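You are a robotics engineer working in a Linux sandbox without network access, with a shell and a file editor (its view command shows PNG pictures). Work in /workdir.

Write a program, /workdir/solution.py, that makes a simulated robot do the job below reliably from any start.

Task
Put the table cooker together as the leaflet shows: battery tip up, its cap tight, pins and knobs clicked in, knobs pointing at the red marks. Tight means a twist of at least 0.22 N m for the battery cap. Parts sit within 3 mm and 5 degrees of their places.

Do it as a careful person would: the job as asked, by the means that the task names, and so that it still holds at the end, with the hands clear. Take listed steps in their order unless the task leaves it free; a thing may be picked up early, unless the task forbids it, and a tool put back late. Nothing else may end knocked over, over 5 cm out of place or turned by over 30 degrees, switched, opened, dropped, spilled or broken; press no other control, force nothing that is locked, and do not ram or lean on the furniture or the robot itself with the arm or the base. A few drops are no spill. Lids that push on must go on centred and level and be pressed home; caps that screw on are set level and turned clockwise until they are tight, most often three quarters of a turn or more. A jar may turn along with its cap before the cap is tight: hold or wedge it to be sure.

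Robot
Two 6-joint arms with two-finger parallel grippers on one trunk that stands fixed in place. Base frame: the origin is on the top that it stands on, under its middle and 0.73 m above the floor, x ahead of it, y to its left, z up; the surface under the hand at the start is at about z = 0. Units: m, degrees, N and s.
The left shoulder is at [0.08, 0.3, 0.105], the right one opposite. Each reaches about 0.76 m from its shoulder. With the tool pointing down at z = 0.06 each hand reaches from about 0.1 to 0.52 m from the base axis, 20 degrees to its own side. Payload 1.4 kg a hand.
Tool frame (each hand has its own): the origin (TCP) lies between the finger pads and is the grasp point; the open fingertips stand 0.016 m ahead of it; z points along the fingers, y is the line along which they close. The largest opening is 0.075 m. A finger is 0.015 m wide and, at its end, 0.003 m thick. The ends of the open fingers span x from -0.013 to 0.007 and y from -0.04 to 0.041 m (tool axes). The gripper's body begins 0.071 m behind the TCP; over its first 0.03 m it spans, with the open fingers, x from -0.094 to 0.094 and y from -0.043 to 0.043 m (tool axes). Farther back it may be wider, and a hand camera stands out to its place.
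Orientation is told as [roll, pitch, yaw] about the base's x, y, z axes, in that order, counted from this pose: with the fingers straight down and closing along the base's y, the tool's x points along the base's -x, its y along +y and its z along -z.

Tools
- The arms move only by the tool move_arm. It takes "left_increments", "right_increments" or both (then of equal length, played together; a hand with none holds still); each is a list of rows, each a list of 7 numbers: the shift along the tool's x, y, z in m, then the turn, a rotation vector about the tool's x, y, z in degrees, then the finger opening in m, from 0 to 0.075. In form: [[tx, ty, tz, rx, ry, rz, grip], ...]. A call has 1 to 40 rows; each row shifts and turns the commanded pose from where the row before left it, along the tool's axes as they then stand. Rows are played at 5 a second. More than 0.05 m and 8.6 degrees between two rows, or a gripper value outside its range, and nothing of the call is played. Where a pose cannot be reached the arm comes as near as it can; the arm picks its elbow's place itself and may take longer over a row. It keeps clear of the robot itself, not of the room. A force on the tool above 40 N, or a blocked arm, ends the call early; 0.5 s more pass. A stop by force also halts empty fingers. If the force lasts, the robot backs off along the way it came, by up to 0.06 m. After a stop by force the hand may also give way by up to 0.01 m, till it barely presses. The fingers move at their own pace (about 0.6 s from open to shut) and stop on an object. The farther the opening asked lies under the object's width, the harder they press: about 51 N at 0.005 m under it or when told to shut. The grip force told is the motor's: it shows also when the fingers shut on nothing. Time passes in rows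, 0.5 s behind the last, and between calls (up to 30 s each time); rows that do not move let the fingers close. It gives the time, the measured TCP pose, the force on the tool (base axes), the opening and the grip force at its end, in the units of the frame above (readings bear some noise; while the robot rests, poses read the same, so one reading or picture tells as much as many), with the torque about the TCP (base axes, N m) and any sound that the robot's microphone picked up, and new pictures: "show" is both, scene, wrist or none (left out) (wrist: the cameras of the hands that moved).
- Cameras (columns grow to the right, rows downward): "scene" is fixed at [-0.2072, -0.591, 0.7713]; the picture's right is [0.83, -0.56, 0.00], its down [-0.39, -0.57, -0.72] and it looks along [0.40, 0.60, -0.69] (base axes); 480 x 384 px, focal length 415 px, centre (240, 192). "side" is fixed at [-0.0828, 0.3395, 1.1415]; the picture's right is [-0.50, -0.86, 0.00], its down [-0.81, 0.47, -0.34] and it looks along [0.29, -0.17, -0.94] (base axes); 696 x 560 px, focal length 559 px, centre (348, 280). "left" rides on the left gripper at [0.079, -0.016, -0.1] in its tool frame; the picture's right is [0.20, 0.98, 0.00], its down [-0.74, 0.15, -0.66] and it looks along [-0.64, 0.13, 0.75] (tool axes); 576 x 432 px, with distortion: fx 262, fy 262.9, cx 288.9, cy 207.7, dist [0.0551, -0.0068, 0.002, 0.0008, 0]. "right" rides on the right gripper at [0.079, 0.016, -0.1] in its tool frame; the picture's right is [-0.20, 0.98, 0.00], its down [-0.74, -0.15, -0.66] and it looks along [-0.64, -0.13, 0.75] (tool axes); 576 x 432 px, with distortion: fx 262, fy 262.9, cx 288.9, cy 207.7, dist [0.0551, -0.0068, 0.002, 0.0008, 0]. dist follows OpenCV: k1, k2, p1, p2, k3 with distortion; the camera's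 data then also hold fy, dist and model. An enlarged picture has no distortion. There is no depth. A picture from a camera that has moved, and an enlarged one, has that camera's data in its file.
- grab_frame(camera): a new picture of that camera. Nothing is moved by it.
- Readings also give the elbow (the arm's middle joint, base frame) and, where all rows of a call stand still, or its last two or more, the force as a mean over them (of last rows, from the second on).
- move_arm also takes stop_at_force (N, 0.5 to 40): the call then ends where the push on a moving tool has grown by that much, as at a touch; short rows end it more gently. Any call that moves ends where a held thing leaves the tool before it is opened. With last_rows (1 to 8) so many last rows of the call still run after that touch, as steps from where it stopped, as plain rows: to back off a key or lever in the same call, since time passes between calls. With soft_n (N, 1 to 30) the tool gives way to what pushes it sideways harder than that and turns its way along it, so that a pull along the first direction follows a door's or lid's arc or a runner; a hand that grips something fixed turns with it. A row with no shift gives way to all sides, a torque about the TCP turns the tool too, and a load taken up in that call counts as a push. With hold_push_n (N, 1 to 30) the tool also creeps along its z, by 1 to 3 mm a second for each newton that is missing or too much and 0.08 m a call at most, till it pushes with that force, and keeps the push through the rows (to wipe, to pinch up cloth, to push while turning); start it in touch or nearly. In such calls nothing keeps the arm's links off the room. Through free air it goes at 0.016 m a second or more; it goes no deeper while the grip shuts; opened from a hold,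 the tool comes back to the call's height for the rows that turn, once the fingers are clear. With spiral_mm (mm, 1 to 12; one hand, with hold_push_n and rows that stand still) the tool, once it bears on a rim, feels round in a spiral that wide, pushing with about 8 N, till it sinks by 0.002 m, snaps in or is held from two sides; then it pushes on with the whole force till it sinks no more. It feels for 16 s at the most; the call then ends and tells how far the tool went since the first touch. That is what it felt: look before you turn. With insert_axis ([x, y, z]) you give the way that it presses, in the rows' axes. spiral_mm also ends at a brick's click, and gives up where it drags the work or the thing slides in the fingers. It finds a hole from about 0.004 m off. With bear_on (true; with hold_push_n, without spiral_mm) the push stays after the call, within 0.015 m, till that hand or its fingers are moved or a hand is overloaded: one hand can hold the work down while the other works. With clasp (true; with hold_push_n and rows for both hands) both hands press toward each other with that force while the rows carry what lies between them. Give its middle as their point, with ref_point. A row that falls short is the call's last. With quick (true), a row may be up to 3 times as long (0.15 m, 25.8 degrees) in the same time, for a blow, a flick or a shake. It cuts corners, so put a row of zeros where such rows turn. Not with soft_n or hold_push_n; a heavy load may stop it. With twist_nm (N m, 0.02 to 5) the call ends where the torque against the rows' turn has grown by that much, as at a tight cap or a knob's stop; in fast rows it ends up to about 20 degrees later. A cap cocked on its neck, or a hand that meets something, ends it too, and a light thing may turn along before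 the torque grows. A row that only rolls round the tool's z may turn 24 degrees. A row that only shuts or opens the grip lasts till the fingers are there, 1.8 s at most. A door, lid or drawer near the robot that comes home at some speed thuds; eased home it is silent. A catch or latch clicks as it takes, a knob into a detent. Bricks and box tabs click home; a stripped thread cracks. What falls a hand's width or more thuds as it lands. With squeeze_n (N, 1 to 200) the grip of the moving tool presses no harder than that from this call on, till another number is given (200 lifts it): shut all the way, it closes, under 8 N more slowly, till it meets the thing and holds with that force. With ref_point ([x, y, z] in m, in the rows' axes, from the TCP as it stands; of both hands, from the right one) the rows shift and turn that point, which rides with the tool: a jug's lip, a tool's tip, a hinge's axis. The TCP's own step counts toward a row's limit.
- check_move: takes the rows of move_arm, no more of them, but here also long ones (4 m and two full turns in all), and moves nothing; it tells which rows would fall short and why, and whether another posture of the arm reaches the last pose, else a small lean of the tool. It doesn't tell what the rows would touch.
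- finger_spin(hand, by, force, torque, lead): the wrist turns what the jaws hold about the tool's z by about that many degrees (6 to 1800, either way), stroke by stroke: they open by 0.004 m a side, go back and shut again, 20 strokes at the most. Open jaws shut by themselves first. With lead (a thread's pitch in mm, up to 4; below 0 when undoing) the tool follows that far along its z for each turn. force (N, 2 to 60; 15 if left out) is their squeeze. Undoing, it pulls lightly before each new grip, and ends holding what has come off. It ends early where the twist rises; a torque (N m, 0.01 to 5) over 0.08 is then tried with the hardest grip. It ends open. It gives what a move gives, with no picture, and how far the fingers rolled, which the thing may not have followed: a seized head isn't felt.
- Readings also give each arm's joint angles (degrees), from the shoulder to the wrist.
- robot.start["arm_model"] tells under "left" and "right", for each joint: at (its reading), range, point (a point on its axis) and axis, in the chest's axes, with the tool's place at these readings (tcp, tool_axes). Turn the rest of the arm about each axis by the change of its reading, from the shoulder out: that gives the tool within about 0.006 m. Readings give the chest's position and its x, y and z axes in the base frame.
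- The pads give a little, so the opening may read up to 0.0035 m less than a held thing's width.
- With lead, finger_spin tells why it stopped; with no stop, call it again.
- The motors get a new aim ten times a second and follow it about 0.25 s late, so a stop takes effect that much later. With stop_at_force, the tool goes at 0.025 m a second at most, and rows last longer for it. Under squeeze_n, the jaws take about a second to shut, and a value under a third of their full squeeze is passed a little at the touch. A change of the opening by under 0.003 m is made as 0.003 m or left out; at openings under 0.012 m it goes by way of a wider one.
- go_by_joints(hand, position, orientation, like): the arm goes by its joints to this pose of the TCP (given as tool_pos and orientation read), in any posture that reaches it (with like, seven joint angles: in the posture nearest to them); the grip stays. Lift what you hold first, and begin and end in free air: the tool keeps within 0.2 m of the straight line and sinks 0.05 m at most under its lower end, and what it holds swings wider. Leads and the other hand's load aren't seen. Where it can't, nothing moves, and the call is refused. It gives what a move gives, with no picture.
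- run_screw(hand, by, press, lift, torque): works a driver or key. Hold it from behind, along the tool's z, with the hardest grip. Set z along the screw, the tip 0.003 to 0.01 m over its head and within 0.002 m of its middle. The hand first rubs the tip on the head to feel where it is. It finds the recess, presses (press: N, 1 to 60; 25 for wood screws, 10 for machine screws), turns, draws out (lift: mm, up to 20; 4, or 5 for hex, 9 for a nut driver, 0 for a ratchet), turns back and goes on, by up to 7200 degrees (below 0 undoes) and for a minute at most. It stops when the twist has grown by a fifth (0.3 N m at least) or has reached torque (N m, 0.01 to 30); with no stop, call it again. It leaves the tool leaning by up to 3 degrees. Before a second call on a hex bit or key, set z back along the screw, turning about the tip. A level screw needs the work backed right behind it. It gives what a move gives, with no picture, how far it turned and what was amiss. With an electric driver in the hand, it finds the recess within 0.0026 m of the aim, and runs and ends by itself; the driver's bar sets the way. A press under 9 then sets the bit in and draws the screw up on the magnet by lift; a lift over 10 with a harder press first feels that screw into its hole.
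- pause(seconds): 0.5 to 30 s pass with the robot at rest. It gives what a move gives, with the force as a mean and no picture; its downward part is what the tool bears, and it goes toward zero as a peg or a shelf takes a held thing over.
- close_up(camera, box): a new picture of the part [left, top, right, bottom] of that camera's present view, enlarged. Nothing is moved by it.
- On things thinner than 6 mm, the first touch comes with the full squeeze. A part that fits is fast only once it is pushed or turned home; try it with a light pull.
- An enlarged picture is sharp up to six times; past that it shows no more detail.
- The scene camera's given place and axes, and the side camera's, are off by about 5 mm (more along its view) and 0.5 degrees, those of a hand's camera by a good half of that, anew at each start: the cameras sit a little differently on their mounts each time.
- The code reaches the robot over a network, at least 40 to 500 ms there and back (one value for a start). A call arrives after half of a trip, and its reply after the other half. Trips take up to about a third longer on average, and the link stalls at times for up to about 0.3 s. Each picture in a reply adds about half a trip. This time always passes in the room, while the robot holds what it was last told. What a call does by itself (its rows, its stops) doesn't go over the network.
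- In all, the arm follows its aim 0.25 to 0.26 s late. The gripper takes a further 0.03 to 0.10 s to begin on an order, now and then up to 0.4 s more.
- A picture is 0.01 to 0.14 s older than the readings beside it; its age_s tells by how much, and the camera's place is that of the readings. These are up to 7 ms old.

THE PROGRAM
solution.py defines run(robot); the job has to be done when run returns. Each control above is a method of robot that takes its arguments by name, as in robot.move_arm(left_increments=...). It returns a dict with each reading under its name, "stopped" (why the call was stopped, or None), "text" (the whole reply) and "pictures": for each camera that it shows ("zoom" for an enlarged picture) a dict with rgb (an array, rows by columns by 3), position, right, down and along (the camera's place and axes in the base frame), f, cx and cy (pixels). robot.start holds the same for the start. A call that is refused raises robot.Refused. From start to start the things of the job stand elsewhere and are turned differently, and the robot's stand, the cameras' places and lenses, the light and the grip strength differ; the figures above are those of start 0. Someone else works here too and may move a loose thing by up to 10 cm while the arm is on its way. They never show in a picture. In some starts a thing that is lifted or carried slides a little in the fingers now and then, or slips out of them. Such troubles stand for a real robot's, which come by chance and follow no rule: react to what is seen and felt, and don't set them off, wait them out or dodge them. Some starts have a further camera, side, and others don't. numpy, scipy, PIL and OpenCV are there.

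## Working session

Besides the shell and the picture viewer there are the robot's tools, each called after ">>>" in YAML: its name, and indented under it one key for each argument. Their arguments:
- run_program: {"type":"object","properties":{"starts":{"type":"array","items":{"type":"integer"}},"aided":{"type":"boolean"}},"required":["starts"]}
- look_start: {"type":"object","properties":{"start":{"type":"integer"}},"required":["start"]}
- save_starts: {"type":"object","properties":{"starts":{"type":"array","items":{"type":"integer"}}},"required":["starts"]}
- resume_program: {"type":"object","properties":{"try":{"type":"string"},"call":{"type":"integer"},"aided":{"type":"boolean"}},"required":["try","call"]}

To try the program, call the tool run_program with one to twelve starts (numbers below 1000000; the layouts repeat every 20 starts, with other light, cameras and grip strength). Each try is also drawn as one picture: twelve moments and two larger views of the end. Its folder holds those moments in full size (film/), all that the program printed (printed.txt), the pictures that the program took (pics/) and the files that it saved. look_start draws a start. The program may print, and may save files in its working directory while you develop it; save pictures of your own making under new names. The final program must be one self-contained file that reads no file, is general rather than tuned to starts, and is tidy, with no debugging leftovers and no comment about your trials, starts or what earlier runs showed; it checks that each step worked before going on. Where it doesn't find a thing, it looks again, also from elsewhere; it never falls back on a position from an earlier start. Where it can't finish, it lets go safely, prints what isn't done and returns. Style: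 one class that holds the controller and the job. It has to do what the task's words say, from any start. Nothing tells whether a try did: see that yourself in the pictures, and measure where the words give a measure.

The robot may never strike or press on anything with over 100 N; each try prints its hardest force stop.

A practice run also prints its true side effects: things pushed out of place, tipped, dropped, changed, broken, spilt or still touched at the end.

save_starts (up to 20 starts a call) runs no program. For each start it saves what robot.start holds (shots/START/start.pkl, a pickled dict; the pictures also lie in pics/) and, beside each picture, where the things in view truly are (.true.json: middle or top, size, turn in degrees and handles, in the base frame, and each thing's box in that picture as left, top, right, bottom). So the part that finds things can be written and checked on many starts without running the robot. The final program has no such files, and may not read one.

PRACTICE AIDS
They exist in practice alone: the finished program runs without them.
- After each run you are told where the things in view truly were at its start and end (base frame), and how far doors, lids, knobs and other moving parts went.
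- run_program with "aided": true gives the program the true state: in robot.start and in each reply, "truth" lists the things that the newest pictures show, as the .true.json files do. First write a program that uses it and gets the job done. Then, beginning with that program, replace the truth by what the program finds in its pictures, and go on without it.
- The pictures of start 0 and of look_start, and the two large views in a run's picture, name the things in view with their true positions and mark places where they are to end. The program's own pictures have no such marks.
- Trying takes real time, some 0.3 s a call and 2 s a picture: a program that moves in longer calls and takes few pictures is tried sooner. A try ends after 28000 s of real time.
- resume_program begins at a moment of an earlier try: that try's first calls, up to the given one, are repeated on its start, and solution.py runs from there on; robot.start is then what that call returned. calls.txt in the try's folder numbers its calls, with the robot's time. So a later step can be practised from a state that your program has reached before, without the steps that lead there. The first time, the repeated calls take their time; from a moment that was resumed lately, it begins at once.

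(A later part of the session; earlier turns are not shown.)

```bash
cd /workdir/dev; cat src/9a_plan.py; cat src/8_search.py
```

```text
    # ------------------------------------------------------------ planning

    def site(self, part, T, role, grasps=None):
        """A place where a part is picked up ('source'), put down ('stage') or put in ('seat')."""
        low = apply(T, SKINS[part.kind][:, :3])[:, 2].min()
        clear = CLEAR.get(part.kind, FITS[part.kind][0]) * MM
        rise = clear + .025 - 2.5 * self.daring if role == 'seat' or low > 2 * MM else .04
        poses, grasps = symmetries(part.kind, T), grasps or GRASPS[part.kind]
        if role == 'stage' and len(poses) > 4:
            poses = poses[::2]
        tools = np.array([shift(z=grasp.drop * (role == 'seat')) @ poses @ grasp.T for grasp in grasps])
        costs, usable = np.full((2, *tools.shape[:2]), np.inf), tools[..., 2, 2] < -.4
        for arm, cost in zip(self.arms, costs):
            U = tools[usable]
            there, *above = self.postures(arm, np.array([U, shift(z=rise) @ U, raised(U, rise)]))[1]
            room = np.minimum(there, np.min(above, 0) + self.daring / (2 * MM) * DEG)
            sight = (U @ arm.mount)[:, :3, 3] - apply(T, middle_of(part.kind))
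            steepness = np.arcsin(sight[:, 2] / norm(sight, axis=1))
            cost[usable] = (np.where(room < 2.5 * DEG, np.inf, np.maximum(1.6 - room / (10 * DEG), 0) ** 2)
                            + np.maximum(2 - steepness / (22 * DEG), 0) ** 2 * (2 if role == 'seat' else .5)
                            + 4 * (1 + U[:, 2, 2]) ** 2)
        costs += np.array([grasp.cost for grasp in grasps])[:, None] / 2
        for tool in part.setbacks:
            costs += 4 * np.exp(-(((tools - tool) / [.65, .65, .65, .04]) ** 2).sum((2, 3)))
        return Record(part=part, T=T, role=role, rise=rise, poses=poses, grasps=grasps, tools=tools, costs=costs,
                      checked=np.zeros(costs.shape, bool))

    def check_site(self, site, a, g, every=False):
        """Add the cost of near misses to the best unchecked ways for one arm and grasp; tells if any was due."""
        arm, costs, checked, push = self.arms[a], site.costs[a, g], site.checked[a, g], FITS[site.part.kind][2]
        if checked[costs.argmin()] and not every or costs[~checked].min(initial=np.inf) == np.inf:
            return False
        due = [k for k in np.argsort(costs) if not checked[k] and costs[k] < np.inf][:6]
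        tools = raised(site.tools[g, due][:, None], np.array([0, .3, .65, 1]) * site.rise)
        opening = site.grasps[g].opening if site.role == 'source' else site.grasps[g].release
        costs[due] += self.crowding(arm, tools, opening, site.part)
        if site.role != 'seat':
            costs[due] += self.blindness(arm, tools[:, 0], site.part)
        elif push:
            costs[due] += self.strain(arm, tools[:, 0], push + 3)
        checked[due] = True
        return True

    def blindness(self, arm, tools, part):
        """For tool poses, a cost for other things between the camera and the finger tips."""
        line = apply(tools, np.linspace(.008 * Z, arm.mount[:3, 3], 30)[2:18])
        gap = self.room_at(line.reshape(-1, 3), [part]).reshape(len(tools), -1).min(1)
        return 1.5 * np.clip(1 - gap / (4 * MM), 0, 2.5) ** 2

    def strain(self, arm, tools, push):
        """For tool poses, a cost for how far the aim of a push lies past the joints' ends or inside the arm."""
        q = inverse(arm.root, tools)[0]
        aims = q - arm.zero + push * push_lead(arm.root, q, np.zeros(3))
        beyond = np.maximum(aims - JOINT_MAX, JOINT_MIN - aims).max(1)
        inside_arm = -own_gap(links(arm.root, aims))
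        return np.maximum(beyond / (3 * DEG), 0) ** 2 + np.maximum(inside_arm / (5 * MM), 0) ** 2

    def crowding(self, arm, tools, opening, part):
        """For rows of tool poses, a cost for how near hand and arm come to anything but the part."""
        other, fingers = self.other(arm), 2 * len(FINGER_BALLS)
        reading, other.reading = other.reading, other.park - other.zero
        gap, height = self.gaps(arm, inverse(arm.root, tools.reshape(-1, 4, 4))[0], opening, skip=[part])
        other.reading = reading
        tips, rest, low, high = [values.reshape(len(tools), -1).min(1) for values in (
            gap[:, :fingers], gap[:, fingers:], height[:, :fingers], height[:, fingers:])]
        rest = np.minimum(rest, high)
        cost = (np.maximum(1 - tips / .008, 0) ** 2 * 2 + np.maximum(1 - rest / .025, 0) ** 2 * 3
                + np.maximum(.5 - low / MM, 0) ** 2)
        return np.where(np.minimum.reduce([tips, rest - 2 * MM, low + 1.5 * MM]) > -self.daring, cost, np.inf)

    def seat_of(self, part):
        """Where a part belongs; the pot rests go with the wind guard, which has some play."""
        seat = self.cooker.T @ part.seat
        if part.kind == 'pot rest' and self.guard.done:
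            return min(self.guard.T @ GUARD_SLOTS, key=lambda slot: norm(slot - seat))
        return seat

    def stages(self, part, grasps=None):
        """Free places to put a part down on its way; for a pot rest, slots of the rack and the guard."""
        if part.kind != 'pot rest':
            return self.spots(part, grasps)
        slots = [*(self.rack.T @ RACK_SLOTS), *(self.guard.T @ GUARD_SLOTS if self.guard.done else ())]
        return [self.site(part, T @ R, 'seat', grasps) for T in slots
                for R in HALF_TURNS if all(norm((T - thing.T)[:3, 3]) > .015 for thing in self.things())]

    def spots(self, part, grasps=None):
        """Free places to lay a part down."""
        spots = grid((.06, .56), (-.38, .7), .02, 5 * MM).reshape(-1, 3)
        radius = max(apply(lying_poses(part.kind)[0], SKINS[part.kind][:, :3])[:, :2].max(), .02)
        robot = np.vstack([POLE, *(np.r_[arm.root[:2, 3], 0, .17] for arm in self.arms)])
        room = np.minimum(self.room_at(spots, [part]), ball_gap(np.c_[spots, 0 * spots[:, 0]], robot)) - radius
        poses = [T for T in lying_poses(part.kind) if part.kind not in PINS or abs(T[2, 2]) < .1]
        poses = poses[::5] if part.kind in KNOBS else poses[::2] if part.kind == 'wind guard' else poses
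        places = [shift(x, y) @ poses[self.random.integers(len(poses))]
                  for x, y, _ in self.random.choice(spots[room > .018], 300)]
        if part.kind in PINS:
            places += [self.cooker.T @ shift(x * MM, y * MM, TOP * MM) @ T for x, y in LEDGES for T in poses]
        return [self.site(part, T, 'stage', grasps) for T in places]

    def best_move(self, source, target, limit=np.inf):
        """The cheapest arm and grasp for a move between two sites, checked as far as needed."""
        while True:
            costs = source.costs.min(2) + target.costs.min(2)
            a, g = np.unravel_index(costs.argmin(), costs.shape)
            if costs[a, g] >= limit:
                return None
            if not (self.check_site(source, a, g) or self.check_site(target, a, g)):
                take, put = [site.poses[site.costs[a, g].argmin()] for site in (source, target)]
                return Record(cost=costs[a, g], arm=self.arms[a], grasp=source.grasps[g], source=source,
                              target=target, take=take, put=put, final=False)

    def relay(self, source, stages, seat=None, limit=np.inf):
        """A good move to one of the stages, counting the move from there on to the seat if one is given."""
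        ends = [source, seat] if seat else [source]
        for site in ends:
            for a, g in np.ndindex(site.costs.shape[:2]):
                while self.check_site(site, a, g):
                    pass
        hopes = [sum((end.costs.min(2) + stage.costs.min(2)).min() for end in ends) for stage in stages]
        best = None
        for k in np.argsort(hopes):
            if hopes[k] + len(ends) >= limit:
                break
            onward = self.best_move(stages[k], seat, limit) if seat else Record(cost=0)
            move = onward and self.best_move(source, stages[k], limit - onward.cost)
            if move:
                best, limit = move, move.cost + onward.cost
        return best

    def plan(self, part):
        """The next move toward a part's seat; only if there is no other, one that may graze something."""
        for self.daring in np.array([0, 2.5, 5]) * MM:
            move = self.next_move(part)
            if move:
                return move
        raise RuntimeError(f'the hands cannot get at the {part.name}')

    def next_move(self, part):
        """A move of a part, or of its twin that is hardest to reach: to its seat, or to where that is easier."""
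        place = self.seat_of(part)
        twins = [twin for twin in self.parts if twin.kind == part.kind and not twin.done and twin.T is not None]
        twins.sort(key=lambda twin: (norm((twin.T - place)[:2, 3]) > .025, twin.T[2, 2] > .99,
                                     -norm((twin.T - self.left.root)[:2, 3])))
        sources = filter(self.can_use, (self.site(twin, twin.T, 'source') for twin in twins))
        source = next(sources, None)
        if source is None:
            return self.clear_way(twins[0])
        seat = self.site(source.part, place, 'seat')
        direct = self.best_move(source, seat)
        if direct:
            direct.final = True
            if direct.cost < DETOUR + 2:
                return direct
        if part.kind == 'pot rest':
            moves = filter(None, (self.shuffle(site, place) for site in [source, *sources]))
            return (source.T[2, 2] < .99 and (direct or self.stand_up(source))
                    or min(moves, key=lambda move: move.cost, default=None))
        stages = self.stages(source.part)
        return (self.relay(source, stages, seat, direct.cost - DETOUR if direct else np.inf) or direct
                or self.can_use(seat) and self.relay(source, stages))

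    def shuffle(self, source, place):
        """The first of the moves that take a pot rest from slot to slot into a seat, with the cost of them all."""
        sites = [self.site(source.part, place, 'seat'), source, *self.stages(source.part)]
        moves = [[self.best_move(start, end) for end in sites] for start in sites]
        costs = np.array([[move.cost + DETOUR if move else 0 for move in row] for row in moves])
        totals, onward = dijkstra(costs, indices=0, return_predecessors=True)
        if onward[1] < 0:
            return None
        return Record(**{**vars(moves[1][onward[1]]), 'cost': totals[1] - DETOUR, 'final': onward[1] == 0})

    def stand_up(self, source):
        """A move that stands a fallen pot rest in a slot, or lays it where that can be done."""
        slots, spots = self.stages(source.part), self.spots(source.part)
        return self.relay(source, slots) or next(filter(None, (self.relay(source, spots, slot) for slot in slots)), None)

    def choose_seat(self, part):
        """Give a pot rest the free seat that is hardest to fill, while the other slots can still help."""
        rests, self.daring = [rest for rest in self.parts if rest.kind == part.kind and not rest.done], 0
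        if len(rests) > 1 and all(rest.T is not None for rest in rests):
            hardest = max(rests, key=lambda rest: getattr(self.next_move(rest), 'cost', np.inf))
            part.seat, hardest.seat = hardest.seat, part.seat

    def can_use(self, site):
        return self.best_move(site, site) is not None

    def clear_way(self, part):
        """A move that takes away a loose part which keeps the hand from another one."""
        loose = [other for other in without(self.things(), [part, self.cooker, self.rack]) if not other.done]
        for other in sorted(loose, key=lambda other: norm((other.T - part.T)[:2, 3]))[:4]:
            T, other.T = other.T, None
            helps, other.T = self.can_use(self.site(part, part.T, 'source')), T
            stages = [stage for stage in self.stages(other) if norm((stage.T - part.T)[:2, 3]) > .18] if helps else []
            move = stages and self.relay(self.site(other, T, 'source'), stages)
            if move:
                return move
        return None

    def plan_held(self, arm, to_seat):
        """A move for the part in the hand as it really sits there: to its seat, or else to any free place."""
        part, grasps = arm.part, [Record(**{**vars(arm.grasp), 'T': inv(arm.hold)})]
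        costs = np.array([[[0 if holder is arm else np.inf]] for holder in self.arms])
        hand = Record(part=part, grasps=grasps, poses=[None], costs=costs, checked=costs >= 0)
        move = to_seat and self.best_move(hand, self.site(part, self.seat_of(part), 'seat', grasps))
        if move:
            move.final = True
        move = move or self.relay(hand, self.stages(part, grasps)) or self.relay(hand, self.spots(part, grasps))
        if not move:
            raise RuntimeError(f'there is no place to put the {part.name} down')
        return move

    def plan_turning(self, cap):
        """A move that takes the cap on its neck, with the tool poses in its frame for a long clockwise stroke."""
        site, options, self.daring = self.site(cap, cap.T, 'source'), [], 0
        for a, g in np.ndindex(site.costs.shape[:2]):
            while self.check_site(site, a, g, every=True):
                pass
            for steps in range(1, 16):
                costs = site.costs[a, g][np.arange(36)[:, None] - np.arange(steps + 1)].max(1) + 40 / steps
                options.append((costs.min(), a, g, costs.argmin(), steps))
        cost, a, g, first, steps = min(options)
        if cost == np.inf:
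            raise RuntimeError('the hands have no room to turn the cap')
        arc = turn(2, (first - np.linspace(0, steps, 4 * steps + 1)) * 10 * DEG) @ site.grasps[g].T
        return Record(arm=self.arms[a], grasp=site.grasps[g], source=site, take=site.poses[first], arc=arc)

    # ------------------------------------------------------------ finding the things

    def open_table(self, view, screened=True):
        """Mask of the pixels in which nothing that is known hides the table."""
        pixels = grid((1.5, view.size[0]), (1.5, view.size[1]), 3)[..., :2]
        points = on_level(view, pixels, 3 * MM).reshape(-1, 3)
        free = apply(inv(self.room.T), points)[:, 0] > (-TABLE_DEPTH if self.room.screens else -.74)
        free[free] = self.visible(view.arm, view.reading + view.arm.zero, points[free], screened=screened)
        free = cv2.erode(free.reshape(pixels.shape[:2]).T.astype(np.uint8), np.ones((3, 3)))
        return cv2.resize(free, view.size, interpolation=cv2.INTER_NEAREST)

    def add_to_chart(self, view):
        """Enter a wide view in the chart of the table; tells how sharply it shows each cell, and which are wood."""
        rays = CELLS - view.T[:3, 3]
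        pixels = project(view, rays @ view.T[:3, :3])
        shown = inside(view, pixels, 4) & (sample(self.open_table(view, False), pixels) > 0)
        sharpness = shown * -rays[..., 2] / norm(rays, axis=2) ** 3 * .3 ** 2
        wood, blue = colour_at(view, pixels) == 0, sample(shades(view)[..., 2], pixels) - view.wood[2]
        self.chart += sharpness[..., None] ** 2 * np.stack([np.ones_like(blue), wood, blue], -1)
        return sharpness, wood

    def redraw_chart(self):
        """Chart all wide views anew; tells which cells are still worth a look."""
        self.chart[:], interest = 0, 1
        for view in self.wide_views:
            view.T = forward(view.arm.root, view.reading + view.arm.zero) @ view.arm.mount
            sharpness, wood = self.add_to_chart(view)
            interest = interest * np.exp(-3 * sharpness * cv2.erode(wood.astype(np.uint8), np.ones((3, 3))))
        return interest

    def measure_room(self):
        """Find the walls and the leaflets in the chart."""
        weight = self.chart[..., 0] + 1e-9
        corner = find_corner(self.chart[..., 2] / weight, weight > 1e-4)
        if corner is not None:
            paper = np.where(weight > 1e-4, 1 - self.chart[..., 1] / weight, .8)
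            self.room.T, self.room.screens = corner, WALLS + find_leaflets(paper, corner, self.cooker.T)

    def measure_clutter(self):
        """For each cell, the distance to what stands on the table and is no part of the job."""
        self.redraw_chart()
        self.measure_room()
        self.room.solids = self.room.screens or self.room.solids
        weight, wood, _ = np.moveaxis(self.chart, -1, 0)
        strange, cells = (weight > .01) & (wood < .15 * weight), CELLS.reshape(-1, 3)
        for solids, T in [(self.room.solids, self.room.T)] + [(SHAPES[t.kind], t.T) for t in self.things()]:
            strange &= (distance(solids, apply(inv(T), cells)) > .022).reshape(strange.shape)
        strange &= CELLS[..., 0] > self.room.T[0, 3] - TABLE_DEPTH
        strange = cv2.morphologyEx(strange.astype(np.uint8), cv2.MORPH_OPEN, np.ones((4, 4)))
        self.clutter = (np.minimum(cv2.distanceTransform(1 - strange, cv2.DIST_L2, 5), 99) - 1) * 5 * MM

    def missing(self):
        return [part for part in self.parts if part.T is None]

    def survey(self):
        """Find the walls, the rack, all parts and what else stands about."""
        interest = self.redraw_chart()
        self.measure_room()
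        self.search(interest + .02, self.parts)
        self.measure_clutter()
        self.wide_views, self.headroom = [], .075

    def search(self, interest, wanted):
        """Go from view to view, the most promising first, until the wanted parts are found."""
        arm, self.examined = self.left if self.parked(self.right) else self.right, []
        for _ in range(36):
            if self.room.screens and all(part.T is not None for part in wanted):
                return
            x, y, _ = np.moveaxis(CELLS @ self.room.T[:3, :3] - self.room.T[:3, 3] @ self.room.T[:3, :3], -1, 0)
            worth = interest / (1 + (norm(CELLS - self.cooker.T[:3, 3], axis=2) / .6) ** 8)
            worth *= (x < 0) & (y < 0) & (x > -TABLE_DEPTH) if self.room.screens else 1
            arm, q = self.best_view(worth, arm)
            if not self.visit(arm, q):
                continue
            view = self.wide_view(arm)
            sharpness, wood = self.add_to_chart(view)
            if self.clutter is None:
                self.measure_room()
            self.name_blobs(view)
            interest = interest * np.exp(-np.where(wood, 3, .8) * np.minimum(sharpness, 1))

    def best_view(self, worth, busy):
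        """The arm and posture that show the most of the cells that are worth a look."""
        cells = CELLS.reshape(-1, 3)
        cells = cells[self.random.choice(len(cells), 1500, p=worth.ravel() / worth.sum())] + 2 * MM * Z
        cells = cells[in_sight([(SHAPES[t.kind], t.T) for t in self.things()] + [(BASE_PLATES, np.eye(4))]
                               + [(self.room.screens, self.room.T)], cells, 9 * Z)][:250]
        options = []
        for arm in self.arms:
            for q, eye in zip(*self.viewpoints(arm, cells, .2, .45, 45, 25)):
                rays = cells - eye[:3, 3]
                gain = self.visible(arm, q, cells) @ np.minimum(-rays[:, 2] ** 3 / norm(rays, axis=1) ** 5 * .1, 1)
                options.append((gain * (1 if arm is busy else .6), arm, q))
        return max(options, key=lambda option: option[0])[1:]

    def name_blobs(self, view):
        """Take a closer look at the unknown patches of colour that may be missing parts."""
        labels, found = np.where(self.open_table(view), colours(view), 0), []
        if self.rack.T is None and (labels == COLOURS.index('brown')).sum() > 300:
            self.find_rack(view)
        for group in (['brass', 'blue'], ['copper', 'red'], ['dark'], ['light'], ['light', 'dark']):
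            for blob in blobs(view, np.isin(labels, [COLOURS.index(c) for c in group])):
                blob.kinds = {kind for kind, (colour, width) in LOOKS.items() if colour in group
                              and .7 * width < blob.width < 1.3 * width + 7 * MM and blob.length < 1.5 * width + .06}
                found.append(blob)
        for blob in sorted(found, key=lambda blob: -blob.bare):
            wanted = blob.kinds & {part.kind for part in self.missing()}
            earlier = [seen_in is view for place, kinds, seen_in in self.examined
                       if wanted <= kinds and norm(place - blob.centre) < .3 * blob.width + 8 * MM]
            if wanted and not any(earlier) and len(earlier) < 3:
                box = blob.centre + (.6 * blob.length + .015) * np.vstack([np.eye(3), -np.eye(3)])
                found = self.identify(self.picture(view.arm, box), blob.centre, blob.kinds)
                self.examined.append((blob.centre, set(LOOKS) if found else blob.kinds, view))
                if found:
                    self.note(found.kind, laid_down(found.kind, found.T), found.merit)

    def note(self, kind, T, merit):
        """Enter a find; of two finds in one place the better one stands."""
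        for thing in self.things():
            if overlap(thing, Record(kind=kind, T=T)):
                if thing.done or thing.merit > merit:
                    return
                thing.T = None
        for part in [part for part in self.missing() if part.kind == kind][:1]:
            part.T, part.merit = T, merit

    def find_rack(self, view):
        """Enter the rack if the picture shows it with a rest in each of its slots."""
        rough = self.find_large(view, FULL_RACK, .5)
        if rough.score < .3:
            return
        starts, hand = rough.T @ shift(np.arange(-1, 2) * RACK_PITCH), self.scenery(view.arm)[-1:]
        close = self.picture(view.arm, np.vstack([corners(FULL_RACK, T) for T in starts]))
        finds = [fit(close, FULL_RACK, T, upright(T), spread((9, 9, 2), (.7, .7, 4)), hand, (7, 5, 3, 2, 1.3, 1))
                 for T in starts]
        for found in finds:
            scenery = hand + [(SHAPES['rack'], found.T)]
            found.filled = min(likeness(close, SHAPES['pot rest'], T, scenery) for T in found.T @ RACK_SLOTS)
        found = max(finds, key=lambda f: f.score + f.filled)
        if found.score > .5 and found.filled > .38:
            self.rack.T = upright(found.T)
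            for part in self.things([self.cooker, self.rack]):
                part.T = None if overlap(part, self.rack) else part.T
            for T in self.rack.T @ RACK_SLOTS:
                self.note('pot rest', T, 1)

    def identify(self, view, centre, kinds):
        """Which of the kinds of part lies at the centre, and how."""
        pixel, finds = project(view, apply(inv(view.T), centre)), []
        scenery = self.scenery(view.arm, [part for part in self.parts if part.kind in LOOKS and not part.done])
        for kind in sorted(kinds):
            middles = apply(poses := lying_poses(kind), middle_of(kind)[None])[:, 0]
            guesses = [pose(p=on_level(view, pixel, middle[2]) - middle) @ T for T, middle in zip(poses, middles)]
            reach = .1 * LOOKS[kind][1] + .012
            finds.append(self.match(view, kind, guesses, reach, scenery, first_sight=True))
        best = max(finds, key=lambda found: found.merit)
        whole = inside(view, project(view, apply(inv(view.T) @ best.T, SKINS[best.kind][:, :3]))).mean()
        return best if best.merit > (.6 if best.kind in PINS else .52) and whole > .75 else None

    def match(self, view, kind, guesses, reach, scenery, doubt=None, first_sight=False):
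        """The best fit of a part within reach of the guessed poses; by default it rests at their height."""
        solids, middle, eye = SHAPES[kind], middle_of(kind), view.T[:3, 3]
        scale = view.f[0] / norm(apply(guesses[0], middle) - eye)
        widths = np.maximum((7, 5, 3, 2, 1.5, 1.3), scale * (.35 if kind == 'cap' else .15) * MM)
        starts = [(score, T, guess) for guess in guesses
                  for score, T in slide(view, solids, guess, reach * scale, scenery, count=1 + (len(guesses) < 3))]
        best = Record(kind=kind, T=guesses[0], score=0, merit=0)
        for _, T, guess in sorted(starts, key=lambda start: -start[0])[:4 + len(guesses) // 16]:
            old, ray = apply(guess, middle), apply(T, middle) - eye
            if doubt is None:
                T = pose(p=eye + ray * (old - eye)[2] / ray[2] - old) @ guess
                slack = spread((10, 10, 8 if first_sight and kind in PINS else 2.5), (.7, .7, 15),
                               inv(T) @ pose(p=apply(T, middle)))
                slack += spread(0, (3, 3, 0), pose(p=middle)) * (kind in PINS)
                found = fit(view, solids, T, T, slack, scenery, widths)
            else:
                found = fit(view, solids, pose(p=eye + ray - old) @ guess, guess, doubt, scenery, widths)
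            found.kind, found.T = kind, unturned(kind, found.T, guess)
            found.merit = found.score * np.sqrt(max(likeness(view, solids, found.T, scenery), 0 if first_sight else .6))
            if all(apart(kind, twin, found.T, .018, 15 * DEG) for shape, twin in scenery if shape is solids):
                best = max(best, found, key=lambda f: f.merit)
        return best
```

```bash
cd /workdir/dev; cat src/3_shapes.py; cat src/4_vision.py
```

```text
# ---------------------------------------------------------------- the things

TOP, RACK_TOP = 56, 18.7
COPPER_SOCKET, WHITE_SOCKET = (-26, 26), (-26, -26)
NECK, TIMER, GAS = (66.1, -137), (-4, -137), (-62, -137)
LEDGES = [(-76, -96), (-35, -105), (30, -105), (76, -92), (-33, -155), (30, -153), (-77, 70), (77, 70)]


def cooker_shape():
    """Origin on the table under the burner, x toward the gas inlet."""
    solids = [block(slab((-100, 100), (-177, 93), (8, TOP), 14, 1.5), 'light'),
              turned(tube(0, 46, TOP, TOP + 5, 1.55), 'light'),
              turned(tube(0, 6.9, TOP + 5, TOP + 30.8, 1.2), 'brass'),
              turned(tube(17.1, 19.45, TOP, TOP + 9.2, .45), 'dark', NECK)]
    for at, colour in ((COPPER_SOCKET, 'copper'), (WHITE_SOCKET, 'light')):
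        solids.append(turned(tube(3.05, 6.95, TOP + 5, TOP + 15, .8, .85), colour, at))
    for x, y in (TIMER, GAS):
        solids += [turned(tube(0, 11, TOP, TOP + 4, 1), 'light', (x, y)),
                   turned(tube(0, 3.9, TOP + 4, TOP + 21.9, .8), 'brass', (x, y)),
                   patch([(x + 23.1, y), (x + 29.1, y - 4.8), (x + 29.1, y + 4.8)], TOP, 'red')]
    return solids


def guard_shape():
    solids = [turned(tube(66.4, 70.5, 0, 22), 'dark')]
    for T in turn(2, np.arange(4) * np.pi / 2):
        slot = apply(T, box((53.6, 66.2), (-3.35, 3.35), (0, 0)))
        solids += [block(apply(T, box((50, 66.9), (-7.5, 7.5), (0, 22))), 'dark'),
                   patch(slot[:, :2], 22, 'dark')]
    return solids


def rest_shape():
    """Origin under the tenon, x along the arm."""
    side = plate([(-9, 16), (9, 16), (9, 43), (29, 49.2), (29, 56), (-6, 56), (-11, 51)], 3, .6)
    leg, arm = [block(np.vstack(side[i]), 'dark') for i in ([0, 1, 2, 5, 6], [2, 3, 4, 5])]
    tenon = block(np.vstack(plate([(-5, 0), (5, 0), (6, 1), (6, 16.6), (-6, 16.6), (-6, 1)], 3, .6)), 'dark')
    keep_edges(tenon, tenon.edges[:, :2, 2].min(1) < 2 * MM)
    return joined(leg, arm) + [tenon]


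def knob_shape(colour):
    """x along the white stripe."""
    return [turned(tube(0, 16, 0, 11.7, .9), colour), turned(tube(0, 15.2, 11.7, 13.7, .5, 0, .5), colour),
            block(box((-14.8, 14.8), (-4.5, 4.5), (11.6, 26.7), 1.45), colour),
            patch(list(product((2.9, 13.65), (-1.4, 1.4))), 26.7, 'light')]


def pin_shape(colour, tip, length):
    return [turned([(0, 0), (2.2, 0), (3, .8), (3, 9), (0, 9)], None),
            turned(tube(0, 5.5, 9, 29.2, .8, 0, .8), colour), turned(tube(0, tip, 29.2, length), None)]


SHAPES = {
    'cooker': cooker_shape(),
    'rack': [block(slab((-154.7, 79.2), (-47.3, 16.5), (0, RACK_TOP), 5.5, .85), 'brown')],
    'drip pan': [turned([(47.15, 0), (73.1, 0), (73.1, 9.6), (79.5, 18), (78.2, 18), (72.4, 9.6),
                         (72.4, 1.3), (47.15, 1.3)], 'light')],
    'copper pin': pin_shape('copper', 2.4, 36.8),
    'white pin': pin_shape('light', 1, 34.8),
    'burner head': [turned([(7.45, 0), (27, 0), (28, 1), (28, 15), (27, 16), (20, 16), (20, 19.3),
                            (19.3, 20), (17.7, 20), (17, 19.3), (17, 16), (8.45, 16), (7.45, 15)], 'light')],
    'flame ring': [turned(tube(20.3, 28.8, 0, 12, .85, .85, .9), 'brass')],
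    'crown': [turned(tube(7.45, 13, 0, 22, .8, .8, .8), 'brass')],
    'ring cover': [turned([(18.5, 5), (28, 5), (29.5, 6.5), (29.5, 10.5), (28, 12), (18.5, 12), (17, 10.5), (17, 6.5)], 'dark'),
                   turned(tube(17, 19.5, 0, 5), 'dark')],
    'crown cover': [turned(tube(0, 14.5, 6, 14, 1.5, 0, 1.5), 'dark'), turned(tube(0, 6.75, 0, 6), 'dark')],
    'wind guard': guard_shape(),
    'pot rest': rest_shape(),
    'battery': [turned(tube(0, 16.65, 0, 42), 'blue'), turned(tube(0, 16.65, 42, 59, .5), 'brass'),
                turned(tube(0, 4.5, 59, 62), None)],
    'cap': [turned(tube(0, 23.05, 0, 18, .9), 'dark')],
    'collar': [turned(tube(11.55, 22, 0, 8, 1.8), 'light', smooth=(2, 3))],
    'black knob': knob_shape('dark'),
    'red knob': knob_shape('red'),
}
HALF_TURNS = turn(2, np.array([0, np.pi]))
RACK_PITCH = 38 * MM
RACK_SLOTS = shift((np.arange(4) - 1.5) * RACK_PITCH, -1.5 * MM, 4 * MM) @ turn(2, -np.pi / 2)
GUARD_SLOTS = turn(2, np.arange(4) * np.pi / 2) @ shift(-60 * MM, 0, 6.7 * MM)
FULL_RACK = SHAPES['rack'] + [solid for T in RACK_SLOTS for solid in moved(SHAPES['pot rest'], T)]

# The leaflet's steps: each part with its seat on the cooker (x, y, z in mm, and its turn in degrees).
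STEPS = [('drip pan', 0, 0, TOP, 0), ('copper pin', *COPPER_SOCKET, 62, 0), ('white pin', *WHITE_SOCKET, 62, 0),
         ('burner head', 0, 0, 61, 0), ('flame ring', 0, 0, 77, 0), ('crown', 0, 0, 77, 0),
         ('ring cover', 0, 0, 84, 0), ('crown cover', 0, 0, 93, 0), ('wind guard', 0, 0, 57.3, 45),
         *[('pot rest', -60 * np.cos(a * DEG), -60 * np.sin(a * DEG), 64, a) for a in (45, 135, -135, -45)],
         ('battery', *NECK, 13.5, 0), ('cap', *NECK, 64, 0), ('collar', *TIMER, TOP, 0), ('collar', *GAS, TOP, 0),
         ('black knob', *GAS, 64.5, 0), ('red knob', *TIMER, 64.5, 0)]
PINS, KNOBS = ('copper pin', 'white pin'), ('black knob', 'red knob')
LOOSE = ('drip pan', 'wind guard', 'pot rest')
TURN_STEP = {'wind guard': 90, 'pot rest': 360, 'black knob': 360, 'red knob': 360}


def symmetries(kind, T):
    """The poses that leave a part as it is at T."""
    step = TURN_STEP.get(kind, 10)
    return T @ turn(2, np.arange(0, 360, step) * DEG)


def unturned(kind, T, like):
    """The pose T of a round part, turned about its own axis as little as may be from another pose."""
    return T if kind in TURN_STEP else pose((swing(like[:3, 2], T[:3, 2]) @ like)[:3, :3], T[:3, 3])


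def apart(kind, A, B, length, angle):
    """Whether two poses of a part differ by more than a length or an angle."""
    middle = pose(p=middle_of(kind))
    error = offset(A @ middle, unturned(kind, B, A) @ middle)
    return norm(error[:3]) > length or norm(error[3:]) > angle


def overlap(first, second):
    """Whether two things cannot both be where they are said to be; a pin may lie in a part of another colour."""
    kinds = {first.kind, second.kind}
    if kinds & set(PINS) and kinds <= set(LOOKS) and LOOKS[first.kind][0] != LOOKS[second.kind][0]:
        return False
    depths = [distance(SHAPES[a.kind], apply(inv(a.T) @ b.T, middle_of(b.kind)[None]))[0]
              for a, b in ((first, second), (second, first))]
    return min(depths) < -MM or first.kind == second.kind and norm((first.T - second.T)[:3, 3]) < .02


def lying_poses(kind):
    """The ways in which a loose part lies on the table."""
    if kind in PINS:
        heading, slope = np.array(list(product(range(0, 360, 20), (0, 22, -22)))).T * DEG
        return (shift(z=5.5 * MM + abs(slope) * .012) @ turn(2, heading) @ turn(1, np.pi / 2 + slope)
                @ pose(p=-middle_of(kind)))
    if kind == 'pot rest':
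        heading, side = np.array(list(product(range(0, 360, 15), (90, -90)))).T * DEG
        return shift(z=3 * MM) @ turn(2, heading) @ turn(0, side) @ pose(p=-middle_of(kind))
    return turn(2, np.arange(0, 360 if kind in KNOBS else 90 if kind == 'wind guard' else 1, 15) * DEG)


def leaning_poses(kind):
    """The ways in which a fallen part lies, or leans on something."""
    lean, way = np.array([(lean, way) for lean, step in ((0, 360), (20, 60), (40, 36), (60, 30))
                          for way in range(0, 360, step)]).T * DEG
    return np.vstack((turn(2, way) @ turn(0, lean) @ turn(2, -way))[:, None] @ lying_poses(kind))


def look_alikes(kind, T):
    """A pose, and the one end for end if the part looks much the same that way."""
    middle = pose(p=middle_of(kind))
    if kind in KNOBS or kind in PINS and T[2, 2] < .7:
        return [T, T @ middle @ turn(2 if kind in KNOBS else 0, np.pi) @ inv(middle)]
    return [T]


def middle_of(kind):
    return np.mean(bounds(SHAPES[kind]), 0)


def laid_down(kind, T):
    """A measured pose, set right by the table, the rack or the cooker's top if the part lies on it."""
    low, middle = apply(T, SKINS[kind][:, :3])[:, 2].min(), apply(T, middle_of(kind))
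    level = (0 if low < 8 * MM else RACK_TOP if low < .04 else TOP) * MM
    up = T[:3, 1] * np.sign(T[2, 1]) if kind == 'pot rest' else T[:3, 2]
    if level and abs(low - level) > 3 * MM or kind not in PINS and up[2] < np.cos(5 * DEG):
        return T
    if kind == 'pot rest':
        return shift(*middle[:2], level + 3 * MM) @ swing(up, Z) @ pose(T[:3, :3]) @ pose(p=-middle_of(kind))
    if kind not in PINS:
        return upright(T, level)
    heading, slope = np.arctan2(T[1, 2], T[0, 2]), -np.arcsin(T[2, 2])
    if abs(slope) < 8 * DEG:
        middle[2], slope = level + 5.5 * MM, 0
    return pose(p=middle) @ turn(2, heading) @ turn(1, np.pi / 2 + slope) @ pose(p=-middle_of(kind))


# The main colour and the width of each kind of loose part.
LOOKS = {kind: (SHAPES[kind][1 if kind in PINS else 0].colour, np.ptp(bounds(SHAPES[kind]), axis=0)[0])
         for kind, *_ in STEPS if kind != 'pot rest'}

# For each kind: at what heights over its seat it starts to engage and counts as in (mm), and its first push home (N).
FITS = {'drip pan': (15, 4.5, 0), 'copper pin': (9, 10.5, 23), 'white pin': (9, 10.5, 23), 'burner head': (26, 4, 0),
        'flame ring': (4, 2.5, 0), 'crown': (10, 4, 0), 'ring cover': (5, 3, 0), 'crown cover': (6, 3, 0),
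        'wind guard': (17, 4.5, 0), 'pot rest': (16, 5, 0), 'battery': (51, 8, 0), 'cap': (2, 3.5, 0),
        'collar': (5, 2.5, 0), 'black knob': (13.5, 9, 28), 'red knob': (13.5, 9, 28)}
CAP_TWIST, CAP_TURNS, CAP_PITCH = .3, 4, 2 * MM

# What the drip pan and the wind guard pass on their way in is clear of them from this height (mm).
CLEAR = {'drip pan': 23, 'wind guard': 45}

# For each round kind: the height of the finger tips on it, and its width there (mm).
ROUND_GRIPS = {'burner head': (5, 56), 'flame ring': (2.5, 57.6), 'crown': (14.5, 26), 'ring cover': (4, 59),
               'crown cover': (4, 29), 'battery': (51, 33), 'cap': (5, 46), 'collar': (1.3, 44),
               'black knob': (2.5, 32), 'red knob': (2.5, 32)}
# These kinds are better held so much deeper, and then let go that far above their seats (mm).
DEEPER = {'crown': 4.5, 'battery': 7, 'wind guard': 5}


def pinch(frame, tilt, width, cost=0., lead=1., gap=9, drop=0):
    """A grasp that closes along a frame's y with the finger tips at its origin, tilted camera side down."""
    corner = lead * 3.5 * np.clip(tilt / 30, -1, 1)
    rise = bool(lead) * (6.3 - abs(corner)) * np.sin(abs(tilt) * DEG) - drop
    T = frame @ shift(z=rise * MM) @ DOWN @ turn(1, -tilt * DEG) @ shift((.7 - corner) * MM, 0, -16 * MM)
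    return Record(T=T, width=width * MM, opening=min((width + 2 * gap) * MM, OPEN), cost=cost,
                  release=max(width + 7, 12.1) * MM, drop=drop * MM)


def across(frame, tilt, depth, width, cost, gap):
    """A grasp from the side on a rod along a frame's z, which the fingers' corners pass by a depth."""
    slant = np.cos(tilt * DEG)
    tips = shift(np.sign(tilt) * (depth - 6.3 * abs(slant)) * MM, 0, -4.5 * slant * MM)
    return pinch(frame @ tips, tilt, width, cost, 0, gap)


def grasps_of(kind):
    """The ways to hold a part, as tool poses in its frame."""
    tilts = 0, 10, -10, 20, -20, 30, -30, 38, -38, 44, -44, 50
    depths = [(DEEPER[kind], 0), (0, 3)] if kind in DEEPER else [(0, 0)]
    if kind in ROUND_GRIPS:
        (tips, width), best = ROUND_GRIPS[kind], 15 if kind == 'battery' else 0
        return [pinch(R @ shift(z=tips * MM), tilt, width, cost + ((tilt - best) / 25) ** 2, drop=drop)
                for tilt in tilts for drop, cost in depths
                for R in turn(2, np.arange(0, 360 if kind in KNOBS else 1, 15) * DEG)]
    if kind == 'drip pan':
        flare = shift(0, 74 * MM, 10.8 * MM) @ turn(0, -27 * DEG)
        return [pinch(flare @ R, tilt, 2.5, (tilt / 20) ** 2, gap=7) for tilt in (0, 12, -12) for R in HALF_TURNS]
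    if kind == 'wind guard':
        walls = turn(2, np.radians([25, 45, 65])) @ shift(0, 68.4 * MM, 15.5 * MM)
        return [pinch(wall @ R, tilt, 4.3, cost + (tilt / 25) ** 2, gap=3.9, drop=drop)
                for tilt in tilts for drop, cost in depths for wall in walls for R in HALF_TURNS]
    if kind == 'pot rest':
        return ([pinch(shift(z=32 * MM) @ R, tilt, 6, (tilt / 40) ** 2, gap=7)
                 for tilt in (*range(-40, 51, 10), -5, 5) for R in HALF_TURNS]
                + [across(turn(2, np.pi / 2) @ R @ shift(z=30 * MM), tilt, depth, 18.8, cost, 6) for R in HALF_TURNS
                   for depth, cost in ((6, 8), (1.8, 9)) for tilt in (-40, -45, -50, -55, -70, -90, -110, 70, 90)])
    length = 2 * middle_of(kind)[2] / MM
    ends = shift(z=length / 2 * MM) @ turn(0, np.pi / 2) @ HALF_TURNS
    return ([across(shift(z=19 * MM), tilt, depth, 11, cost, gap)
             for depth, gap, cost, sizes in ((4.3, 5, 0, (35, 40, 45, 50, 60, 70, 80, 90, 100, 110, 120, 135)),
                                             (2.5, 3.5, 6, (55, 70, 90, 110)))
             for size in sizes for tilt in (size, -size)]
            + [pinch(T @ shift(x * MM, 0, -3.5 * MM), 0, length, 2, gap=6) for x in (-2.5, 2.5) for T in ends])


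GRASPS = {kind: grasps_of(kind) for kind in FITS}


def bite(hold):
    """How far the finger tips reach past the axis of a pin that is held across."""
    outward = np.cross(hold[:3, 2], Y)
    return ((np.array([(-7, 0, 16), (5.6, 0, 16)]) * MM - hold[:3, 3]) @ outward * np.sign(outward[2])).max()


# A finger's section at three heights: z, back x, front x, inner face (back, front), thickness.
FINGER = np.array([(16, -7, 5.6, 0, 0, 2.54), (-10.85, -28.3, 6, .4, -.3, 7.1),
                   (-55.5, -72.2, 5.7, 3.9, 2.5, 25.9)])
PALM = block(box((-95, 8), (-45, 45), (-100, -62)))


def finger_shapes(opening):
    """The two fingers in the tool frame."""
    levels = np.array([[(front, b, z), (front, thick, z), (back, a, z), (back, thick * (1 if z > 0 else .8), z)]
                       for z, back, front, a, b, thick in FINGER]) + Y * opening / 2 / MM
    solids = [block(np.vstack(levels[k:k + 2]) * [1, sign, 1], creases=False) for sign in (1, -1) for k in (0, 1)]
    for s in solids:
        heights = s.edges[:, :2, 2]
        keep_edges(s, (np.ptp(heights, axis=1) > MM) | (heights[:, 0] > 0))
    return solids


def beads(start, end, radius):
    """A row of balls (x, y, z, radius), given in mm."""
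    count = int(norm(np.subtract(end, start)) / max(.8 * radius, 3)) + 2
    return np.c_[np.linspace(start, end, count), np.full(count, radius)] * MM


def finger_balls():
    rows = []
    for z in (14.8, 12, 9, 5.5, 2, -2, -7, -13, -20, -28, -37, -47, -57):
        _, back, front, _, inner, outer = [np.interp(-z, -FINGER[:, 0], column) for column in FINGER.T]
        r = (outer - inner) / 2
        rows.append(beads((back + r, inner + r, z), (front - r, inner + r, z), r))
    return np.vstack(rows)


FINGER_BALLS = finger_balls()
LINK_BALLS = [beads((0, 0, -70), (15, 0, 5), 48),
              beads((70, 0, 0), (264, 0, 0), 44),
              np.vstack([beads((0, 0, 0), (40, 0, 50), 42), beads((70, 0, 42), (252, 0, 0), 38)]),
              np.vstack([beads((0, 0, 50), (0, 0, 0), 38), beads((40, 0, 0), (78, 0, 0), 38)]),
              np.vstack([beads((-44, 0, -170), (-44, 0, -115), 36), beads((-10, 0, -150), (75, 0, -125), 16),
                         beads((86, -14, -108), (86, 14, -108), 22)]
                        + [beads((-80, y, -82), (-8, y, -82), 23) for y in (-27, 0, 27)])]


def hand_balls(opening):
    finger = FINGER_BALLS + [0, opening / 2, 0, 0]
    return np.vstack([finger, finger * [1, -1, 1, 1], LINK_BALLS[-1]])


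def skin(solids, step=5 * MM):
    """Balls of no size along the edges of a shape."""
    points = np.vstack([outline(solids, eye, step)[0] for eye in (Z + .01 * X, .01 * X - Z)])
    points = points[np.unique((points / step).round(), axis=0, return_index=True)[1]]
    return np.c_[points, np.zeros(len(points))]


SKINS = {kind: skin(solids) for kind, solids in SHAPES.items()}


def place_balls(T, balls):
    centres = apply(T, balls[:, :3])
    return np.concatenate([centres, np.broadcast_to(balls[:, 3:], centres.shape[:-1] + (1,))], -1)


# What the robot keeps apart by itself: turret, upper arm and forearm on one side, the hand on the other.
INNER_BALLS = [np.array([(14, 33, -108, 46), (14, -33, -108, 46), (23, 0, 0, 42), (3, 0, -32, 42)]) * MM,
               beads((16, 0, 13), (220, 0, 13), 52), LINK_BALLS[2][:-2] - [0, 0, 0, 4 * MM]]
OUTER_BALLS = np.array([(x, sign * y, z, r) for sign in (1, -1) for x, y, z, r in (
    (82, 17, -114, 18), (-2, 52, -60, 13), (-77, 52, -65, 14), (-40, 10, -63, 54), (3, 47, -24, 4),
    (-12, 39, -149, 24), (-44, 0, -160, 36))]) * MM


def own_gap(frames):
    """For the link frames of postures, the least gap between the hand and the arm's inner links."""
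    outer = place_balls(frames[-1], OUTER_BALLS)
    inner = np.concatenate([place_balls(T, balls) for T, balls in zip(frames, INNER_BALLS)], 1)
    gaps = norm(outer[:, :, None, :3] - inner[:, None, :, :3], axis=3) - outer[..., 3:] - inner[:, None, :, 3]
    return gaps.min((1, 2))

# ---------------------------------------------------------------- pictures

def told_pose(picture):
    u, _, v = np.linalg.svd(np.c_[picture['right'], picture['down'], picture['along']])
    return pose(u @ v, picture['position'])


def make_view(picture, T, wood=None):
    """A picture with its lens and the camera's pose T."""
    return Record(rgb=picture['rgb'], T=T, size=np.array(picture['rgb'].shape[1::-1]),
                  f=np.array([picture['f'], picture.get('fy') or picture['f']]),
                  centre=np.array([picture['cx'], picture['cy']]), dist=picture.get('dist'),
                  blurred={}, wood=wood, labels=None)


def project(view, points):
    """Pixels of points in the camera's frame."""
    depth = np.maximum(points[..., 2], .4 * norm(points[..., :2], axis=-1) + 1e-6)
    x, y = points[..., 0] / depth, points[..., 1] / depth
    if view.dist is not None:
        k1, k2, p1, p2, k3 = view.dist
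        r = x * x + y * y
        gain = 1 + np.minimum(r, 3) * (k1 + np.minimum(r, 3) * (k2 + np.minimum(r, 3) * k3))
        x, y = x * gain + 2 * p1 * x * y + p2 * (r + 2 * x * x), y * gain + p1 * (r + 2 * y * y) + 2 * p2 * x * y
    return view.centre + view.f * np.stack([x, y], -1)


def unproject(view, pixels):
    """Rays through pixels, in the camera's frame."""
    rays = np.ones(np.shape(pixels)[:-1] + (3,))
    rays[..., :2] = (pixels - view.centre) / view.f
    for _ in range(6):
        rays[..., :2] += .9 * (pixels - project(view, rays)) / view.f
    return rays


def inside(view, pixels, border=0):
    return ((pixels > border) & (pixels < view.size - border)).all(-1)


def sample(image, pixels):
    grid = np.atleast_3d(pixels).reshape(-1, pixels.shape[-2], 2).astype(np.float32) - .5
    values = cv2.remap(image, grid[..., 0], grid[..., 1], cv2.INTER_LINEAR, borderMode=cv2.BORDER_REPLICATE)
    return values.reshape(pixels.shape[:-1] + image.shape[2:])


def on_level(view, pixels, z):
    """Where the rays through pixels meet the level z."""
    rays = unproject(view, pixels) @ view.T[:3, :3].T
    return view.T[:3, 3] + rays * (z - view.T[2, 3]) / np.minimum(rays[..., 2:], -1e-3)


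def smoothed(view, sigma):
    if sigma not in view.blurred:
        view.blurred[sigma] = cv2.GaussianBlur(np.log(view.rgb.astype(np.float32) + 20), (0, 0), sigma)
    return view.blurred[sigma]


def model_edges(view, solids, T, scenery, spacing, border=4):
    """Pixels, normals, edge numbers and pose derivatives of the edges that show of solids at T."""
    eye, to_camera = apply(inv(T), view.T[:3, 3]), inv(view.T) @ T
    step = spacing * max(box_distance(*bounds(solids), eye), .08) / view.f[0]
    P, tangents, numbers = outline(solids, eye, step)
    keep = inside(view, project(view, apply(to_camera, P)), border)
    keep[keep] = in_sight([(solids, T), *scenery], apply(T, P[keep]), view.T[:3, 3])
    P, tangents, seen = P[keep], tangents[keep], apply(to_camera, P[keep])
    pixels = project(view, seen)
    G = np.stack([project(view, seen + 1e-5 * axis) - pixels for axis in to_camera[:3, :3].T], -1) / 1e-5
    normals = np.einsum('nij,nj->ni', G, tangents)[:, ::-1] * [-1, 1]
    normals /= norm(normals, axis=1)[:, None] + 1e-9
    g = np.einsum('ni,nij->nj', normals, G)
    return Record(pixels=pixels, normals=normals, numbers=numbers[keep], J=np.c_[g, np.cross(P, g)], points=P)


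def picture_edges(view, edges, width):
    """Offsets and strengths of the four likeliest picture edges along each model normal."""
    steps = np.arange(-int(3 * width) - 5, int(3 * width) + 6)
    lines = edges.pixels[:, None] + steps[:, None] * edges.normals[:, None]
    aside = edges.normals[:, None, ::-1] * [1, -1]
    tones = sum(sample(smoothed(view, .7 if width < 3 else 1.2), lines + a * aside) for a in (-1.5, 0, 1.5))
    slope = norm(tones[:, 2:] - tones[:, :-2], axis=2) / 6
    a, b, c = slope[:, :-2], slope[:, 1:-1], slope[:, 2:]
    peak = (b > a) & (b >= c)
    offsets = steps[2:-2] + np.where(peak, .5 * (a - c) / np.minimum(a - 2 * b + c, -1e-9), 0)
    strengths = peak * b * b / (b * b + .025 ** 2)
    best = np.argsort(-strengths * np.exp(-.12 * (offsets / width) ** 2), 1)[:, :4]
    return np.take_along_axis(offsets, best, 1), np.take_along_axis(strengths, best, 1)


def rival_edges(edges, spacing):
    """Offsets along each normal of other model edges that run alongside."""
    near = cKDTree(edges.pixels).query(edges.pixels, min(16, len(edges.pixels)))[1]
    D, n = edges.pixels[near] - edges.pixels[:, None], edges.normals[:, None]
    alongside = ((edges.numbers[near] != edges.numbers[:, None]) & (abs((edges.normals[near] * n).sum(2)) > .9)
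                 & (abs(D[..., 0] * n[..., 1] - D[..., 1] * n[..., 0]) < .6 * spacing))
    offsets = np.where(alongside, (D * n).sum(2), 1e3)
    return np.take_along_axis(offsets, np.argsort(abs(offsets), 1)[:, :3], 1)


def fit(view, solids, T, prior, doubt, scenery=(), widths=(8, 5, 3, 2, 1.3, 1), spacing=6):
    """Move solids from T onto the picture's edges, given a prior pose and its covariance."""
    weight = inv(doubt)
    for width in widths:
        edges = model_edges(view, solids, T, scenery, spacing)
        if len(edges.pixels) < 12:
            return Record(T=T, score=0, doubt=doubt)
        offsets, strengths = picture_edges(view, edges, width)
        rivals, J, step, pull = rival_edges(edges, spacing), edges.J, np.zeros(6), weight @ offset(prior, T)
        for _ in range(8):
            misses = offsets - (J @ step)[:, None]
            own = np.exp(-.5 * (misses / width) ** 2)
            others = np.exp(-.5 * ((misses[..., None] - rivals[:, None]) / width) ** 2).sum(2)
            votes = strengths * own / (own + others + .3)
            total = votes.sum(1) + 1e-12
            weighted = J.T * np.minimum(total, .8) / (2 * width * width)
            step = np.linalg.solve(weighted @ J + weight, weighted @ ((votes * offsets).sum(1) / total) - pull)
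        T = nudge(T, step)
    return Record(T=T, score=(strengths * own).max(1).mean(), doubt=inv(weighted @ J + weight))


def slide(view, solids, T, reach, scenery=(), cell=3, count=1):
    """The best (score, pose) pairs among sideways shifts of up to reach pixels."""
    edges = model_edges(view, solids, T, scenery, 2 * cell, -reach // 2)
    if len(edges.pixels) < 12:
        return []
    small = cv2.resize(smoothed(view, .6 * cell), None, fx=1 / cell, fy=1 / cell, interpolation=cv2.INTER_AREA)
    gx, gy = cv2.Sobel(small, -1, 1, 0) / 8, cv2.Sobel(small, -1, 0, 1) / 8
    xx, yy, xy = (gx * gx).sum(2), (gy * gy).sum(2), (gx * gy).sum(2)
    r = int(reach / cell) + 1
    fields = [np.pad(g / (xx + yy + .02 ** 2), 2 * r + 2) for g in (xx - yy, 2 * xy, .3 * (xx + yy))]
    scores = np.zeros((2 * r + 1, 2 * r + 1), np.float32)
    for (u, v), (a, b) in zip((edges.pixels / cell).astype(int) + r + 2, edges.normals):
        window = np.s_[v:v + 2 * r + 1, u:u + 2 * r + 1]
        scores += fields[0][window] * (a * a - b * b) + fields[1][window] * (2 * a * b) + fields[2][window]
    peaks = np.argwhere(scores == cv2.dilate(scores, np.ones((5, 5))))
    middle, found = edges.pixels.mean(0), []
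    for v, u in sorted(peaks, key=lambda i: -scores[tuple(i)])[:count]:
        rays = unproject(view, np.array([middle, middle + cell * np.array([u - r, v - r])]))
        moved = view.T @ swing(*rays) @ inv(view.T) @ T
        found.append((scores[v, u] / len(edges.pixels), moved))
    return found
```

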